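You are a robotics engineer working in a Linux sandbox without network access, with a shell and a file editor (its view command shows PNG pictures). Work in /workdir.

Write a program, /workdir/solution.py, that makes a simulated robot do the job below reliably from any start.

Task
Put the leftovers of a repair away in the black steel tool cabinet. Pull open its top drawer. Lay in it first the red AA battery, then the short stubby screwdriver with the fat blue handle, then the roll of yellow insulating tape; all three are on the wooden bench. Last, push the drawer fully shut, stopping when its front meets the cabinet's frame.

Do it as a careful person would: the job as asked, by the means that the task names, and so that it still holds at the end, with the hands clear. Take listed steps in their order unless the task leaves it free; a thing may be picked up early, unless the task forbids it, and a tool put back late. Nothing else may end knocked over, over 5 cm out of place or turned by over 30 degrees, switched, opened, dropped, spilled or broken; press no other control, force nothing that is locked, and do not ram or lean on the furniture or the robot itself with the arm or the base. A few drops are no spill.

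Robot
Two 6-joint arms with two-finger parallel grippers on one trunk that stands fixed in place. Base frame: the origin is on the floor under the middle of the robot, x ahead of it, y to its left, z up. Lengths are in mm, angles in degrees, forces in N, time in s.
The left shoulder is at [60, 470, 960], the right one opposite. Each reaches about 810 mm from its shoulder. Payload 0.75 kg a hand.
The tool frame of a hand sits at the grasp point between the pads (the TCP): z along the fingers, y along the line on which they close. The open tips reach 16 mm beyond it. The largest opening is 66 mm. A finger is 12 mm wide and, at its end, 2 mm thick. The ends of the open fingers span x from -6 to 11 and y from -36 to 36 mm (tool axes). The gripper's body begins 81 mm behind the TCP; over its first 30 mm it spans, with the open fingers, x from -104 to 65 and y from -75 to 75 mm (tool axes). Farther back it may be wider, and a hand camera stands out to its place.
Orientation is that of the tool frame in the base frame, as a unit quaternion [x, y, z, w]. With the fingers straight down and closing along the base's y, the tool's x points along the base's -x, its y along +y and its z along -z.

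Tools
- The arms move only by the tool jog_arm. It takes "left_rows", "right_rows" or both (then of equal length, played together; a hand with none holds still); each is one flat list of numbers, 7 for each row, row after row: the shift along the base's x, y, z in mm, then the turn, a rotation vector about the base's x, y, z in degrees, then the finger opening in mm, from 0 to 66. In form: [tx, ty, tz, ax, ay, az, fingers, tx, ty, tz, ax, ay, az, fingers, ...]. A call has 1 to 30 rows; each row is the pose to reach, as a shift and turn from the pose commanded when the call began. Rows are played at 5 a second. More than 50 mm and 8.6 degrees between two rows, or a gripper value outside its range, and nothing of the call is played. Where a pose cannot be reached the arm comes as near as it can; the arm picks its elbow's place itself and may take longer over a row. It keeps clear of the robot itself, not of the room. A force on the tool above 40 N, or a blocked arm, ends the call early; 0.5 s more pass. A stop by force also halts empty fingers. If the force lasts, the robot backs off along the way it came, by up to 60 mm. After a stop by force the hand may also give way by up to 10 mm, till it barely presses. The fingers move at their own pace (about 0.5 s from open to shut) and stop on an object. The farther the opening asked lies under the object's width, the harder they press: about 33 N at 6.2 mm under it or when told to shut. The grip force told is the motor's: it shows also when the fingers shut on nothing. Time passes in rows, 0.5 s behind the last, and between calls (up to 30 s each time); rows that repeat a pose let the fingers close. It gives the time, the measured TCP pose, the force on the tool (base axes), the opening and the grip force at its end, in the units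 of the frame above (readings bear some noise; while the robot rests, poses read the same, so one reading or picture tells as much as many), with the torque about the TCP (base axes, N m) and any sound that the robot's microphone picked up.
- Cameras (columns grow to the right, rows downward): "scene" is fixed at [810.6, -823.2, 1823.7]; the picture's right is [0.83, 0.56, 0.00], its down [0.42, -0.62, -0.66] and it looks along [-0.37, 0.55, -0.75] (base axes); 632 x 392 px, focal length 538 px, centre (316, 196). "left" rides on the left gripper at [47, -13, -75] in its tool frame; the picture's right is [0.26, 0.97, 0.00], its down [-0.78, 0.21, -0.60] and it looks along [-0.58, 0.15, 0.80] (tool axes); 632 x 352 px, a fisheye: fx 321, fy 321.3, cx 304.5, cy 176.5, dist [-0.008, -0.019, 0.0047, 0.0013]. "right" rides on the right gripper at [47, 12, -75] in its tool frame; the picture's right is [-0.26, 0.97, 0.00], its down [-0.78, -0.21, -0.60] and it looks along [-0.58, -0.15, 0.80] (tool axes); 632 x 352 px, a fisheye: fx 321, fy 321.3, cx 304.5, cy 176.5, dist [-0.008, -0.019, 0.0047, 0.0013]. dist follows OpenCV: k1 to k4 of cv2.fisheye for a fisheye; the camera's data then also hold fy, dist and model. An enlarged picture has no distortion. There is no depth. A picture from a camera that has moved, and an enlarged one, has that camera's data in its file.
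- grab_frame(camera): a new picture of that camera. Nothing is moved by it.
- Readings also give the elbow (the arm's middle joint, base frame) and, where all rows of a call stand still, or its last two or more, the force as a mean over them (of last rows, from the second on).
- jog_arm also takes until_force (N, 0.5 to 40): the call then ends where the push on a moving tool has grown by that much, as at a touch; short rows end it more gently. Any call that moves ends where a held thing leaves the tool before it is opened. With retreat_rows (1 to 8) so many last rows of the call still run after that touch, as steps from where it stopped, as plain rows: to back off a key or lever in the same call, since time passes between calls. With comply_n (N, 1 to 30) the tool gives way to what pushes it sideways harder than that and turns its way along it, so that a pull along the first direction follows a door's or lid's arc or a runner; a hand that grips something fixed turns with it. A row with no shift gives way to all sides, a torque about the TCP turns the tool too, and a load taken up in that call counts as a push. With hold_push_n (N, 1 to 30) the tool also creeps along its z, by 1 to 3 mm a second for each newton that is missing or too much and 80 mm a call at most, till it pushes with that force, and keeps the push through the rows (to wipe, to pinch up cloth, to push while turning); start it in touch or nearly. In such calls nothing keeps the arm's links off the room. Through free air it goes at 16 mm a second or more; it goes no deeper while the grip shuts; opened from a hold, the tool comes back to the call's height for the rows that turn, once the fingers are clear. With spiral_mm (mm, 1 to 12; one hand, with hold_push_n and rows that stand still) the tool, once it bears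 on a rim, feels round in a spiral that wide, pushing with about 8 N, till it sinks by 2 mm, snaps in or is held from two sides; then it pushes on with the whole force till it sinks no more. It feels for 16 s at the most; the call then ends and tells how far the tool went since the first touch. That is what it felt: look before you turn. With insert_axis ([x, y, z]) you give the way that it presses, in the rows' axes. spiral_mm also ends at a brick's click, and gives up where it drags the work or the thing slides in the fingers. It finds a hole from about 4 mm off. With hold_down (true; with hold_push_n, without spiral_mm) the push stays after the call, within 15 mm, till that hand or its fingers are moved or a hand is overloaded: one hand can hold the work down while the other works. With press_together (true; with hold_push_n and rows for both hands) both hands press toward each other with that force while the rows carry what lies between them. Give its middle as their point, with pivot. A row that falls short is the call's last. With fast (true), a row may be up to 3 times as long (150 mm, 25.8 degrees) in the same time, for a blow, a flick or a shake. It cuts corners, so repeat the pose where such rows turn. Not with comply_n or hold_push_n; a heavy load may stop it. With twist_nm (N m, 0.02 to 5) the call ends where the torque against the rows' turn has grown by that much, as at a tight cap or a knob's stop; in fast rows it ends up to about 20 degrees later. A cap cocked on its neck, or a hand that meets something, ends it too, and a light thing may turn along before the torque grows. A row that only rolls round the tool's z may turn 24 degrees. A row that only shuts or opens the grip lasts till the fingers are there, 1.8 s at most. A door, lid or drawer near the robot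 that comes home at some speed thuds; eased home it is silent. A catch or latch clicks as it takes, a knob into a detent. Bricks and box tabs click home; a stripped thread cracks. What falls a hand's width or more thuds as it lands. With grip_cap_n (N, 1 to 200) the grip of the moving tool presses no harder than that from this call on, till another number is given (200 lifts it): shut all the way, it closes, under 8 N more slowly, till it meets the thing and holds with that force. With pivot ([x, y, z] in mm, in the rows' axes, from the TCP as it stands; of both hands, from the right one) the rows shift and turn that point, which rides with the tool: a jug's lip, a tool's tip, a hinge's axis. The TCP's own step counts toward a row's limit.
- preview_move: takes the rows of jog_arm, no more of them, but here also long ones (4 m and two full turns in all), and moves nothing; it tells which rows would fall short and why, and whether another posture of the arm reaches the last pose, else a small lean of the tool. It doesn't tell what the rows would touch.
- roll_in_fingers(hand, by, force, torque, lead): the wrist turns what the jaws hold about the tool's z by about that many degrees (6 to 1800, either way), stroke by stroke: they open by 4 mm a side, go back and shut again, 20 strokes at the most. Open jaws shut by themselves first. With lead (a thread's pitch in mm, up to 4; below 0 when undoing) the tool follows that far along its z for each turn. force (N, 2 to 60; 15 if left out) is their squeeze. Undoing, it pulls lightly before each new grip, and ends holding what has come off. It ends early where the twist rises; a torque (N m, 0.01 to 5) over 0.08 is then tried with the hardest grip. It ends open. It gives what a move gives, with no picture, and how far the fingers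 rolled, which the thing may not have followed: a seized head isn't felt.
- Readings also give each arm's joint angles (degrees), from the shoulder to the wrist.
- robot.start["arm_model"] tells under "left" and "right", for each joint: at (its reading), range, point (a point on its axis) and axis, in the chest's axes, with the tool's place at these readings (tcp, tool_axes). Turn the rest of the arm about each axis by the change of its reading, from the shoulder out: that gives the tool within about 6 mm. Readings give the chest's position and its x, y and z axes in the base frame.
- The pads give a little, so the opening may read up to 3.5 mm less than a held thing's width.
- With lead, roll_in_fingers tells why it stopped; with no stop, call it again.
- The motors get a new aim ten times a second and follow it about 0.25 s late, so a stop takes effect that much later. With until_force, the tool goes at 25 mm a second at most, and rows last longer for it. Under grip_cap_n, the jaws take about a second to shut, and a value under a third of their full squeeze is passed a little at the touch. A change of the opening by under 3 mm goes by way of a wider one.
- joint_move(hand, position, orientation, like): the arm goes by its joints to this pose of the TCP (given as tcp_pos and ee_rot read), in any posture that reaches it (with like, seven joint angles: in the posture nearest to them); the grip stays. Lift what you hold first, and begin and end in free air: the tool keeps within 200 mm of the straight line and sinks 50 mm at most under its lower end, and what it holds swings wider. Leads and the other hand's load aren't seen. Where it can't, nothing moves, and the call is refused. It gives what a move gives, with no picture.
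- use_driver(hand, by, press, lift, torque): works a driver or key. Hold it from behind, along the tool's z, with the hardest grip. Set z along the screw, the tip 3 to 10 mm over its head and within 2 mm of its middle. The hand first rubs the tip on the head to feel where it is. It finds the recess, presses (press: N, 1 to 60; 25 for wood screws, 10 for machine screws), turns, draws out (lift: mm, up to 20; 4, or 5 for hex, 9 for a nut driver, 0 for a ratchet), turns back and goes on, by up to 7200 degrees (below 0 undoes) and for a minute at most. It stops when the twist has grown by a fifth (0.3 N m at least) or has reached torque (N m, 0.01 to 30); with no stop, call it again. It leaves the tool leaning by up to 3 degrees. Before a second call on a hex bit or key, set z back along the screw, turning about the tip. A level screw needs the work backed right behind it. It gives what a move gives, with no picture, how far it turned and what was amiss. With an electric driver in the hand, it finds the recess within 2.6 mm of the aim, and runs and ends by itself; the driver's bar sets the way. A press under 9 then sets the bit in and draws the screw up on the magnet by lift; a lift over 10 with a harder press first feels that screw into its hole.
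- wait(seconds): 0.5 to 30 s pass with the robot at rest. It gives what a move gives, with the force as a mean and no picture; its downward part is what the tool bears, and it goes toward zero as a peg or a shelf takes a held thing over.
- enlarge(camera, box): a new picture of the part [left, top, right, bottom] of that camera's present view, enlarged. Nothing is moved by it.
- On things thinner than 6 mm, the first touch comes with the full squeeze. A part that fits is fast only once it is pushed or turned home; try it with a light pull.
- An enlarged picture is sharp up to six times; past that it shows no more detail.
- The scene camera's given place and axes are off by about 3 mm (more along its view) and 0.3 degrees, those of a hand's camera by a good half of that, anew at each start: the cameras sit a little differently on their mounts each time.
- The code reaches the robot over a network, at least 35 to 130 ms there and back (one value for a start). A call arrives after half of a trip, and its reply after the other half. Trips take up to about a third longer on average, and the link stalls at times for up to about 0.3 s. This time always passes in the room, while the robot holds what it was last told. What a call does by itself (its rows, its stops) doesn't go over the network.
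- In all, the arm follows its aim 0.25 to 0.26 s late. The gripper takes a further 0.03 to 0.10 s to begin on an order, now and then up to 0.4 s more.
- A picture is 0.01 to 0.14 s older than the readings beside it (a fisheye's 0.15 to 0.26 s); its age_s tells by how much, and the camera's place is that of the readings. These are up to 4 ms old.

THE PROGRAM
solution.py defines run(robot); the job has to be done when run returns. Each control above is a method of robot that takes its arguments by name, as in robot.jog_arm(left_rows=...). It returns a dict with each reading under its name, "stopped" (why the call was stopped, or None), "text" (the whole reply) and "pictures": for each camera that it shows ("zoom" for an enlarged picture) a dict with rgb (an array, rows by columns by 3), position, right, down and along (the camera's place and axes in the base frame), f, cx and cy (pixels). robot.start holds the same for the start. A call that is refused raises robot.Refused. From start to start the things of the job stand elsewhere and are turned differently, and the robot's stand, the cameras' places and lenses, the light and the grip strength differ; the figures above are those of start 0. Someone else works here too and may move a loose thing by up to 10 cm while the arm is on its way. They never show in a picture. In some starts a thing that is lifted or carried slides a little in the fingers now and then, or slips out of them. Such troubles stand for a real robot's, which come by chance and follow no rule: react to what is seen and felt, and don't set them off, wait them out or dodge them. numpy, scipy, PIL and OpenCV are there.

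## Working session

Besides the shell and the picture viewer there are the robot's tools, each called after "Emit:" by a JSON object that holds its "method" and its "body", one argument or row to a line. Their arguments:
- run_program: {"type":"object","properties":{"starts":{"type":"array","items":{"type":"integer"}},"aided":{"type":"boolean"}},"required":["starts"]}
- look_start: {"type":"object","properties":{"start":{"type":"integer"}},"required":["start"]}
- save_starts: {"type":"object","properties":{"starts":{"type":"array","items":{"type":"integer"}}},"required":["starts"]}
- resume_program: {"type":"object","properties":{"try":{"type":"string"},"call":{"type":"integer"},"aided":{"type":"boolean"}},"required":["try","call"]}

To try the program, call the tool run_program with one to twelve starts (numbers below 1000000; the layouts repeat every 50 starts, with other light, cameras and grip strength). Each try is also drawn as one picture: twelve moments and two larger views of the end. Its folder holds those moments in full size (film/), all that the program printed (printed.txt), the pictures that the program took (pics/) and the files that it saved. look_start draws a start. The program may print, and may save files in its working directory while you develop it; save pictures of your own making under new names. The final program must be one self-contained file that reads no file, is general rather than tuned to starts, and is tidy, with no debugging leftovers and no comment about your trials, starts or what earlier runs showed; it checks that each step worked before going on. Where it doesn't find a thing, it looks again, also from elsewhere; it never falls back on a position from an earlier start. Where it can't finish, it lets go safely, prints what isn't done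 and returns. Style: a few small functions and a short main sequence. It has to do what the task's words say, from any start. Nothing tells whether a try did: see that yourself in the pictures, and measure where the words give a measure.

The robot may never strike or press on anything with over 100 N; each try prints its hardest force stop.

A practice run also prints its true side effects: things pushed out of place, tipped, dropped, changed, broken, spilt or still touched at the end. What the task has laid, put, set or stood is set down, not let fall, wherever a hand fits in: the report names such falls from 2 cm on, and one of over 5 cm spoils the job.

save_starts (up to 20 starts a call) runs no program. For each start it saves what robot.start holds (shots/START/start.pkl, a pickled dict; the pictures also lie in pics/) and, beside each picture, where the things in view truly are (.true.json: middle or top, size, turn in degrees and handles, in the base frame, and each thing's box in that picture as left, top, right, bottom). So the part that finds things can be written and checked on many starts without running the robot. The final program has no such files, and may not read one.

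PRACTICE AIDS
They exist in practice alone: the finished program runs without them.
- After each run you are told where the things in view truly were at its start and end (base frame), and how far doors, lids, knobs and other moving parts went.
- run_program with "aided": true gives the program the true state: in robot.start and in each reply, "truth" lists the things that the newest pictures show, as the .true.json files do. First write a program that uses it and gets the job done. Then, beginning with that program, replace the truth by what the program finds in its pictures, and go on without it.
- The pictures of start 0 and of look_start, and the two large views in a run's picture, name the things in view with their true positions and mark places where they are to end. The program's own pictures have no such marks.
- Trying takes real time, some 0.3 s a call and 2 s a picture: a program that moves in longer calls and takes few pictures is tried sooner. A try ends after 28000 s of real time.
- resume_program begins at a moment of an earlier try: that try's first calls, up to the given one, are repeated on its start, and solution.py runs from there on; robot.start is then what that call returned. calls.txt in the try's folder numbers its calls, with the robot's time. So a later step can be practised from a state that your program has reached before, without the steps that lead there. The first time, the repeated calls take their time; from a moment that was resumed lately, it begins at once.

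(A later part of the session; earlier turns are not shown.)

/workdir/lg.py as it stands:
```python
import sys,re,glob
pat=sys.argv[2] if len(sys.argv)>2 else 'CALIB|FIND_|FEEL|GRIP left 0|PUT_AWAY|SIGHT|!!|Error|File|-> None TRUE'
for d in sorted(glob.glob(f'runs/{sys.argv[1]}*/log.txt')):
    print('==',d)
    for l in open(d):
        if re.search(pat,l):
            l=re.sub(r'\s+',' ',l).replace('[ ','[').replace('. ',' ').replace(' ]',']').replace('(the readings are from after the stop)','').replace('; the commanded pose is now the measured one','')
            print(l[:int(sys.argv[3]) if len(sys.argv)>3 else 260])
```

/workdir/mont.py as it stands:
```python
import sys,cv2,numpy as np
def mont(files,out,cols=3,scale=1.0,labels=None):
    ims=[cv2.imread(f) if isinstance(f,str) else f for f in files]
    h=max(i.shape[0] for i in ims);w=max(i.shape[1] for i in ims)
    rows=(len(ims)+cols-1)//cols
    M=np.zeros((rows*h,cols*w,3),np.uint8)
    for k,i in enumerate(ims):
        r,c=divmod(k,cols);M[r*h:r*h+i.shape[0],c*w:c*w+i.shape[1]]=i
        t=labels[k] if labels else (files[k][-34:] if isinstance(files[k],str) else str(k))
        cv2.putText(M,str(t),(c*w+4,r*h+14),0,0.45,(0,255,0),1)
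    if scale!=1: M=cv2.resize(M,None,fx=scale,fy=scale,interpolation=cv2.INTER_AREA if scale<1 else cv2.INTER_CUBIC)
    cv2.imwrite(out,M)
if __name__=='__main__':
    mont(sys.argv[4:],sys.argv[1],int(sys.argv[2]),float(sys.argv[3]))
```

```bash
cd /workdir; python3 lg.py 014_start0 'CALIB|FIND_|FEEL|GRIP left 0|PUT_AWAY|!!|Error|-> None TRUE' 200;  python3 lg.py 014_start4 'FIND|DETECT|jog' 200; python3 lg.py 014_start19 'CALIB|FIND_|FEEL|GRIP left 0|PUT_AWAY|!!|Error|-> None TRUE' 240
```

```text
== runs/014_start0/log.txt
[4 12s] FIND_CABINET (.,.) [620 -220 0 0.] 240 12 -> [543.9 -309.3 0 -0.3] ('TRUE [544.0, -315.0, 782.0] 0.0', '(0.63,1.07)') 
[33 69s] CALIBRATE [1.1 -0.8 0.6 -2.1 1.8 4.1] 15 sightings 
[43 86s] FIND_CABINET (.,.,.) [543.9 -309.3 0 -0.3] 60 6 -> [553.7 -314.3 0 0.5] ('TRUE [544.0, -315.0, 782.0] 0.0', '(0.50,1.01)') 
[55 118s] FEEL right [540.5 -170.1 783 105.5 -82 0] [55 0.5 0] -> True off [9.5 0.6 0.7 -0.8 0 0.7] 
[93 200s] FIND_SLIDE [..] [553.7 -314.3 0 0.5] 326.40 -> 327.40 TRUE [231.0, -315.0, 782.0] 312.9 
[110 228s] FEEL left [375.4 272.7 863.6 22.1 0 40] (0,0,-12) -> True off [0 0.1 6.4 -0 -0.2 0.3] 
[111 229s] jog l 3 [0 0 0.] -> [378.7 254.1 868.8] F [-2 0 2] gap 17.8 q [126 -61 44 121] !! ['stopped in row 1 (left hand): the force on the tool passed its limit at 40 N '] 
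[111 229s] GRIP left 0 -> None 17.8 
[125 259s] FEEL left [482.5 -95 762.8 -43.1 0 40] [-6.1 8.9 -28] -> True off [-0.8 -0.1 -0.7 -0 -0.2 0.7] 
[144 284s] FIND_SLIDE [..] [553.7 -314.3 0 0.5] 327.40 -> 327.40 TRUE [231.0, -315.0, 782.0] 313.1 
[144 284s] PUT_AWAY  battery -> None TRUE [486.0, -96.0, 745.0] 136.0 tilt 13 
[160 304s] FEEL left [516.4 202.6 872.6 3.3 0 15] (0,0,-12) -> True off [0.9 -0.9 -0.9 -0.6 -0.1 0.3] 
[161 305s] GRIP left 0 -> None 33.0 
[173 326s] FEEL left [350.9 -117.9 763.5 -83.6 0 25] [-4.8 8.7 -28.3] -> True off [2.2 -4.7 12 0.1 -0 0.3] 
[192 351s] FIND_SLIDE [..] [553.7 -314.3 0 0.5] 327.40 -> 327.40 TRUE [231.0, -315.0, 782.0] 313.1 
[192 351s] PUT_AWAY  screwdriver -> None TRUE [356.0, -119.0, 764.0] 94.0 tilt 2 
[212 375s] FEEL left [608.5 182.8 871.4 -34.3 0 42.5] (0,0,-12) -> True off [0.7 0.4 0.8 0.1 -0 0.4] 
[213 376s] GRIP left 0 -> None 60.6 
[222 393s] FEEL left [397.2 -160.1 762.3 -61.8 0 45] [-5.7 10.7 -27.4] -> True off [3 -5.2 12.7 -0.1 -0 -0.2] 
[241 418s] FIND_SLIDE [..] [553.7 -314.3 0 0.5] 327.40 -> 327.40 TRUE [231.0, -315.0, 782.0] 313.1 
[241 418s] PUT_AWAY  tape -> None TRUE [405.0, -170.0, 753.0] 113.0 tilt 13 
[256 462s] FEEL right [507.5 -170.4 788 0.5 0 20] [60 0.5 0] -> True off [4.2 1.6 2.5 0.3 0.2 0.2] 
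[271 500s] FIND_SLIDE (.,.,.) [553.7 -314.3 0 0.5] 40 -> 23.00 TRUE [524.0, -315.0, 782.0] 20.1 
[284 538s] FEEL right [507.5 -170.4 788 0.5 0 20] [60 0.5 0] -> True off [5 -0.8 1.1 0.2 -0 -0.1] 
[300 576s] FIND_SLIDE (.,.,.) [553.7 -314.3 0 0.5] 40 -> 22.50 TRUE [524.0, -315.0, 782.0] 20.0 
[316 616s] FEEL right [507.5 -170.4 788 0.5 0 20] [60 0.5 0] -> True off [4.9 -1.3 1.6 -0.2 0.3 0] 
[332 654s] FIND_SLIDE (.,.,.) [553.7 -314.3 0 0.5] 40 -> 23.00 TRUE [524.0, -315.0, 782.0] 19.9 
== runs/014_start4/log.txt
[2 7s] jog l 30 [88.1 279.6 -48.3] -> [382.5 477.6 1057.5] F [16 0 6] gap 66.1 q [98 1 89 -2] 
[3 10s] jog l 13 [-42.2 113.2 -27.7] -> [341.7 591.1 1030] F [15 5 5] gap 66.1 q [106 0 83 -23] 
[4 10s] FIND_CABINET (.,.) [620 -220 0 0.] 240 12 -> [639.5 -212.9 0 1] ('TRUE [644.0, -215.0, 782.0] 0.0', '(0.38,1.13)') 
[6 10s] DETECT  battery 850  -> [467.3 240.5 856.3 190.4] TRUE [462.0, 239.0, 857.0] 11.0 tilt 0 
[6 10s] DETECT  screwdriver 850  -> [607.7 220.5 867.1 65.4] TRUE [613.0, 219.0, 866.0] 67.0 tilt 0 
[6 10s] DETECT  tape 850  -> [735 350.3 859.8 -0] TRUE [738.0, 349.0, 859.0] -177.0 tilt 0 
[7 17s] jog l 30 [129.2 -188.8 -2.5] -> [466.4 405 1031.7] F [-18 4 -7] gap 66.1 q [81 0 89 18] 
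[8 22s] jog l 22 [-3.5 -201.2 -11.3] -> [463.2 204.4 1019.2] F [-20 15 -10] gap 66.1 q [61 -1 94 50] 
[11 27s] jog l 15 [15.2 21.6 -7.7] -> [480.8 220.7 996.6] F [18 -14 3] gap 66.1 q [79 -8 71 34] 
[14 35s] jog l 30 [76.2 18.3 -6.7] -> [553.3 240.7 1003.3] F [-28 15 -10] gap 66.1 q [40 -14 97 23] 
[15 37s] jog l 10 [12.7 13 1.1] -> [567.4 253.8 1003.9] F [-25 14 -8] gap 66.1 q [24 -16 108 19] 
[18 41s] jog l 23 [-39.1 30.4 31.6] -> [557.2 268.8 1010.3] F [-27 13 -11] gap 66.1 q [34 -9 104 12] !! ['stopped in row 12 (left hand): the force on the tool passed its limit at 40 N '] 
[19 43s] jog l 3 [0 0 0.] -> [557.3 268.6 1010.8] F [-26 13 -11] gap 66.1 q [34 -9 104 12] 
[20 49s] jog l 30 [-48.3 194.1 43.9] -> [514.4 460.1 1044] F [22 -2 5] gap 66.1 q [66 -5 95 -3] 
[21 56s] jog l 30 [-142.2 118.4 -8.3] -> [370.7 581.2 1046.1] F [16 5 6] gap 66.1 q [100 0 86 -21] 
[22 58s] jog l 6 [-32 9.7 -12.2] -> [338.1 589.8 1034.6] F [15 5 5] gap 66.1 q [107 0 84 -23] 
[23 59s] jog r 3 [0 0 0.] -> [352.9 -688.1 1065.7] F [0 1 -1] gap 66.1 q [86 0 94 -37] 
[24 63s] jog r 17 [-13.8 99.2 -30.4] -> [340.3 -590.7 1033.7] F [13 -6 6] gap 66.1 q [106 0 84 -24] 
== runs/014_start19/log.txt
[4 10s] FIND_CABINET (.,.) [620 -220 0 0.] 240 12 -> [695 -265.9 0 0.2] ('TRUE [694.0, -265.0, 782.0] 0.0', '(0.66,1.12)') 
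[35 80s] CALIBRATE [0.1 0.3 -0.4 -1 0.4 -0.7] 18 sightings 
[45 97s] FIND_CABINET (.,.,.) [695 -265.9 0 0.2] 60 6 -> [689.8 -268.2 0 -1.4] ('TRUE [694.0, -265.0, 782.0] 0.0', '(0.41,1.00)') 
[58 129s] FEEL right [680.3 -169.7 783 103.6 -82 0] [55 -1.4 0] -> True off [14.3 -1.6 -0.1 1.6 0.2 -1.8] 
[97 213s] FIND_SLIDE [..] [689.8 -268.2 0 -1.4] 408.41 -> 404.41 TRUE [287.0, -265.0, 782.0] 406.5 
[114 239s] FEEL left [596.4 114 864.3 36 -6 40] (0,0,-12) -> True off [0.5 0.1 4.2 0 -0.3 0.2] 
[115 241s] GRIP left 0 -> None 0.0 
[137 268s] FEEL left [620.7 185 864.8 37.7 -3 22.5] (0,0,-12) -> True off [0.3 -0.2 3.1 0.2 -0.4 0.1] 
[138 269s] GRIP left 0 -> None 13.1 
[155 296s] FEEL left [404.9 -136.8 763.1 -70.5 0 35] [-4.8 7.9 -28.5] -> True off [-1.6 2.7 -8.8 0.1 0.1 0.1] 
[175 325s] FIND_SLIDE [..] [689.8 -268.2 0 -1.4] 404.41 -> 403.91 TRUE [287.0, -265.0, 782.0] 406.5 
[175 325s] PUT_AWAY  battery -> None TRUE [406.0, -125.0, 745.0] -71.0 tilt 141 
[195 354s] FEEL left [601.3 253.3 868 -106.4 0 40] (0,0,-12) -> True off [-0 -0.2 -1.4 0.4 0.1 0.4] 
[196 355s] GRIP left 0 -> None 33.3 
[212 383s] FEEL left [539.5 -50.1 762.8 -37.4 0 40] [-6.8 7.9 -28.1] -> True off [-2.9 3.4 -9.9 -0.1 0.2 0.3] 
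[232 411s] FIND_SLIDE [..] [689.8 -268.2 0 -1.4] 403.91 -> 405.41 TRUE [287.0, -265.0, 782.0] 406.5 
[232 411s] PUT_AWAY  screwdriver -> None TRUE [540.0, -45.0, 753.0] -36.0 tilt 0 
[251 433s] FEEL left [704.2 256.1 867 -18.2 0 47.5] (0,0,-12) -> True off [1.9 -0.5 -1.4 -0 0.2 0.6] 
[252 434s] GRIP left 0 -> None 59.4 
[267 456s] FEEL left [460 -130.7 761.6 -66.4 0 50] [-7.5 10.2 -27.2] -> True off [-3.7 4 -10.1 0.1 0.1 0.2] 
[286 482s] FIND_SLIDE [..] [689.8 -268.2 0 -1.4] 405.41 -> 405.41 TRUE [288.0, -265.0, 782.0] 406.5 
[286 482s] PUT_AWAY  tape -> None TRUE [459.0, -128.0, 747.0] 103.0 tilt 0 
[299 525s] jog r 18 [147.7 -8.9 -1.2] -> [640.8 -165.3 776.3] F [-32 -14 5] gap 0.0 q [28 -11 66 35] !! ['right hand out of reach, approached as far as the arm can: row 18 (row 18: joint 2 at its end (1 is at the shoulder); short by 4.0 mm 
[303 532s] jog r 11 [-11.9 -7 172.4] -> [635.3 -178.4 912.3] F [2 2 -7] gap 14.2 q [12 -10 87 31] !! ['right hand out of reach, approached as far as the arm can: row 11 (row 11: the arm is stretched; short by 7.0 mm and 0.0 degrees)'] 
```

View /workdir/runs/014_start0/film.png

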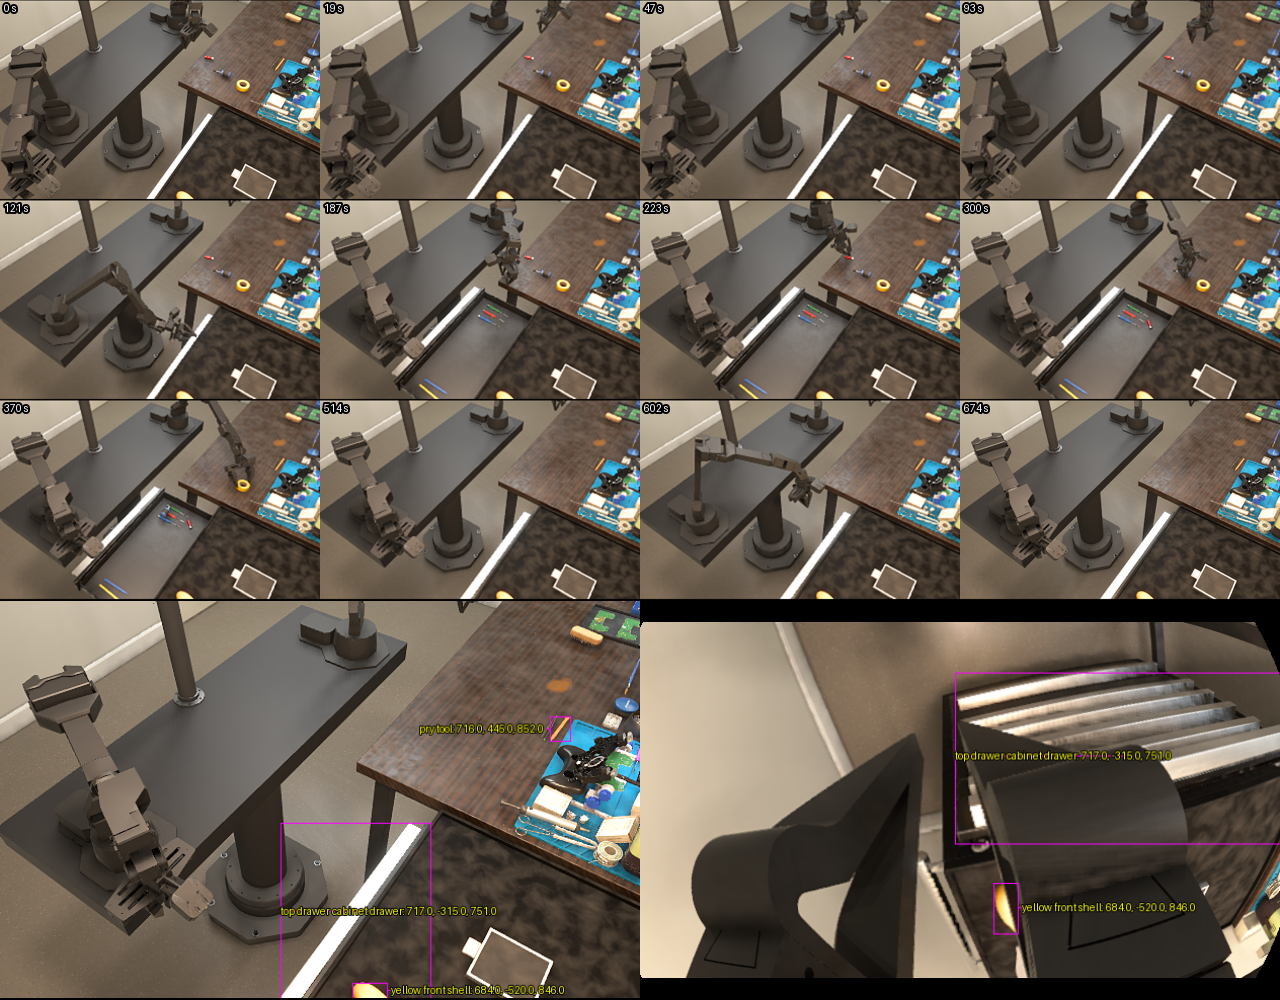

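```bash
cd /workdir && cat > rg.sh <<'EOF'
#!/bin/bash
awk -F'[[ ]' -v a=$2 -v b=$3 '($2>=a&&$2<=b)' runs/$1/log.txt | tr -s ' ' | cut -c1-${4:-170}
EOF
chmod +x rg.sh; ./rg.sh 014_start0 246 257; ./rg.sh 014_start0 279 284; echo; ./rg.sh 014_start19 99 120; python3 mont.py tmp/m.png 3 0.8 $(ls runs/014_start19/pics/*zoom.png | head -6)
```

```text
[246 445s] jog r 19 [-132.9 137.4 -41.9] -> [ 207.7 -172.5 918.5] F [1 2 6] gap 0.0 q [116 0 63 63]
[247 447s] jog r 8 [ -0.4 -2.1 -93. ] -> [ 206.2 -173.6 826.1] F [2 2 5] gap 0.0 q [123 0 45 64]
[248 448s] jog r 1 [ 3.4 3.8 10.3] -> [ 208.3 -173.4 825.3] F [ 6 12 -4] gap 0.0 q [124 0 44 63]
[248 448s] SETTLE right [ 208.1 -172.8 828. 0.5 0. 0. ] -> None off [ 0.2 -0.6 -2.7 0.2 -0. 0.1]
[249 450s] jog r 7 [ -2.8 -4.1 -48.9] -> [ 207.4 -174. 787.3] F [0 2 6] gap 0.0 q [125 0 37 63]
[249 450s] SETTLE right [ 208.1 -172.8 788. 0.5 0. 0. ] -> None off [-0.7 -1.2 -0.7 -0.1 -0.2 -0.1]
[250 456s] jog r 30 [236.1 2.8 -2.5] -> [ 436.7 -172.7 778.6] F [-15 -9 8] gap 0.0 q [ 98 -15 38 53]
[251 458s] jog r 8 [69.4 1.2 3.7] -> [ 504.7 -172.4 778.4] F [-16 -11 5] gap 0.0 q [ 85 -19 40 51]
[252 459s] jog r 1 [ 4.8 3.8 19. ] -> [ 505.2 -172.5 778.6] F [-9 -5 -8] gap 0.0 q [ 85 -19 40 51]
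[253 460s] jog r 1 [2.5 1.8 9.5] -> [ 505.9 -172.1 779.5] F [ -2 0 -11] gap 0.0 q [ 85 -19 40 50]
[254 461s] jog r 1 [2.5 1.5 8.6] -> [ 508.3 -170.6 786.3] F [ 0 2 -11] gap 0.0 q [ 85 -19 40 50]
[255 462s] jog r 1 [ 1.8 -0.3 -0.9] -> [ 511.2 -169.2 789.4] F [ -6 -2 -11] gap 0.0 q [ 85 -19 40 50]
[256 462s] jog r 1 [ -1.3 -4.1 -16.4] -> [ 511.7 -168.8 790.5] F [-14 -6 0] gap 0.0 q [ 84 -19 40 50]
[256 462s] FEEL right [ 507.5 -170.4 788. 0.5 0. 20. ] [60. 0.5 0. ] -> True off [4.2 1.6 2.5 0.3 0.2 0.2]
[257 463s] jog r 1 [-3. 2.2 7.2] -> [ 511.9 -168.8 790.7] F [-4 -1 -6] gap 0.0 q [ 84 -19 40 50]
[279 531s] jog r 7 [ -0.5 -1.4 -43.3] -> [ 402.3 -170.9 789. ] F [2 4 6] gap 0.0 q [107 -28 32 69]
[279 531s] SETTLE right [ 402.5 -171.2 788. 0.5 0. 20. ] -> None off [-0.2 0.3 1. 0. 0. 0.3]
[280 534s] jog r 14 [104.8 0.6 -2.5] -> [ 503.2 -172.3 780.1] F [-14 -10 3] gap 0.0 q [ 86 -19 39 51]
[281 535s] jog r 1 [ 5.3 6.8 23.5] -> [ 506.5 -170.2 786.3] F [-4 -4 -6] gap 0.0 q [ 85 -18 40 50]
[282 536s] jog r 1 [ 3.7 -2.1 1.7] -> [ 509. -170.8 787.2] F [ 7 5 -6] gap 0.0 q [ 85 -19 40 51]
[283 537s] jog r 1 [ 1.1 -1.2 -5.7] -> [ 511.1 -171.5 788. ] F [-4 -3 -2] gap 0.0 q [ 85 -19 40 51]
[284 538s] jog r 1 [ -0.3 -1. -10.8] -> [ 512.5 -171.2 789.1] F [-19 -12 5] gap 0.0 q [ 84 -18 40 50]
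[284 538s] FEEL right [ 507.5 -170.4 788. 0.5 0. 20. ] [60. 0.5 0. ] -> True off [ 5. -0.8 1.1 0.2 -0. -0.1]

[99 213s] FIT . battery <(87, 3)> 857 None -> (0.74,[594.9 108.6 855.7 43.3]) 
[99 213s] FIT . battery <(115, 3)> 857 None -> (2.98,[511. 75.4 862.8 -4.1]) 
[99 213s] DETECT . battery 850 . -> [594.9 108.6 855.7 43.3] TRUE [592.0, 108.0, 857.0] 42.0 tilt 0
[99 213s] LOCATE . battery [594.4 108.8 855.6] -> ([594.9 108.6 855.7 43.3],850) 
[99 213s] PLAN_LAY . battery -> ([ 404.9 -136.8 755.1 -70.5 0. 35. ],[ 406.5 -141.2 745. -70.5]) 
[99 213s] PLAN_GRASP . battery [594.9 108.6 855.7 43.3] 850 -> [589.3 105.9 866.1 36. -6. 40. ] 
[100 225s] jog l 30 [124.3 3.5 -5. ] -> [514.8 60.7 935.8] F [-7 8 0] gap 66.0 q [ 33 -34 86 73]
[101 228s] jog l 8 [23.9 11.8 -3.6] -> [539.1 71.8 931.4] F [-13 16 0] gap 66.0 q [ 24 -41 88 87]
[102 229s] jog l 1 [ 1.9 -2.2 -2.8] -> [540.9 70.2 923.5] F [ 9 -13 4] gap 66.0 q [ 26 -41 86 89]
[102 229s] SETTLE left [539.1 69.5 921.1 36. -6. 40. ] -> None off [ 0.1 0.4 -1.5 0.3 0.1 0.2]
[105 230s] FIT . battery <(286, 3)> 857 43.26 -> (0.34,[602.1 116.7 853.9 41.5]) 
[105 230s] DETECT . battery 850 . 43.26 -> [602.1 116.7 853.9 41.5] TRUE [592.0, 108.0, 857.0] 42.0 tilt 0
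[105 230s] SIGHT . battery [594.9 108.6 855.7 43.3] 850 -> ([602.1 116.7 853.9 41.5],[596.4 114. 864.3 36. -6. 40. ]) 
[106 232s] jog l 7 [ 55.3 46. -36.9] -> [595.6 117.2 892.9] F [-13 13 2] gap 35.9 q [ 26 -40 81 85]
[107 233s] jog l 2 [ 2.7 -5.2 -0.6] -> [598.7 112.7 883. ] F [ 12 -12 2] gap 35.9 q [ 27 -40 78 86]
[107 233s] SETTLE left [596.4 114. 876.3 36. -6. 40. ] -> None off [ 0.6 -1.5 2.8 -0.1 -0.1 -0.3]
[108 234s] jog l 2 [-0.8 0.9 -4.8] -> [597.8 114.5 872.4] F [ 21 -21 2] gap 35.9 q [ 30 -40 77 88]
[109 235s] jog l 2 [ 0.2 -0.3 5.8] -> [596.9 114.9 872.3] F [-8 10 -6] gap 35.9 q [ 30 -41 77 88]
[110 236s] jog l 2 [2.1 0.7 6. ] -> [598.4 114.6 876.7] F [-4 4 -4] gap 35.9 q [ 29 -40 77 87]
[110 236s] SETTLE left [596.4 114. 874.3 36. -6. 40. ] -> None off [ 0.3 0.5 -1.5 -0.1 0.3 -0.2]
[111 237s] jog l 1 [-1.2 -2. -3. ] -> [598.3 114.9 872.6] F [ 26 -26 -2] gap 35.9 q [ 30 -41 76 88]
[112 238s] jog l 1 [-0.7 -0.4 -8.6] -> [598.4 114.6 872.7] F [-1 1 -2] gap 35.9 q [ 30 -41 76 88]
[113 239s] jog l 1 [ -1.5 0.7 -14.4] -> [598.6 114. 872.2] F [ 18 -20 8] gap 36.2 q [ 31 -41 76 88]
[114 239s] jog l 1 [ 0.5 1.6 -3. ] -> [598.6 114.1 872.4] F [-20 21 3] gap 36.2 q [ 31 -41 76 89]
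[114 239s] FEEL left [596.4 114. 864.3 36. -6. 40. ] (0,0,-12) -> True off [ 0.5 0.1 4.2 0. -0.3 0.2]
[115 241s] jog l 3 [0. 0. 0.] -> [597.6 113.4 870.2] F [-20 22 1] gap 0.0 q [ 30 -40 76 89]
[115 241s] GRIP left 0 -> None 0.0
[115 241s] PICK . battery [596.4 114. 864.3 36. -6. 40. ] -> False 
[116 243s] jog l 3 [0. 0. 0.] -> [597.5 112.2 871. ] F [ 12 -13 3] gap 12.1 q [ 30 -40 76 89]
[116 243s] GRIP left 12.00 -> None 12.1
[117 244s] jog l 6 [ 1.3 -1.1 51.7] -> [597.3 112.8 897.9] F [-5 7 -7] gap 12.1 q [ 25 -40 80 85]
[118 245s] jog l 2 [-0.8 -1.3 8.1] -> [598.3 112.1 917. ] F [-10 11 -4] gap 12.1 q [ 21 -39 82 83]
[119 246s] jog l 1 [-2.2 2.2 6.3] -> [595.8 114.5 909.9] F [ 23 -22 -2] gap 12.1 q [ 23 -39 82 84]
[120 247s] jog l 1 [-0.1 -0.5 13.5] -> [596.5 113.6 919.7] F [ 0 1 -8] gap 12.1 q [ 23 -39 82 84]
```

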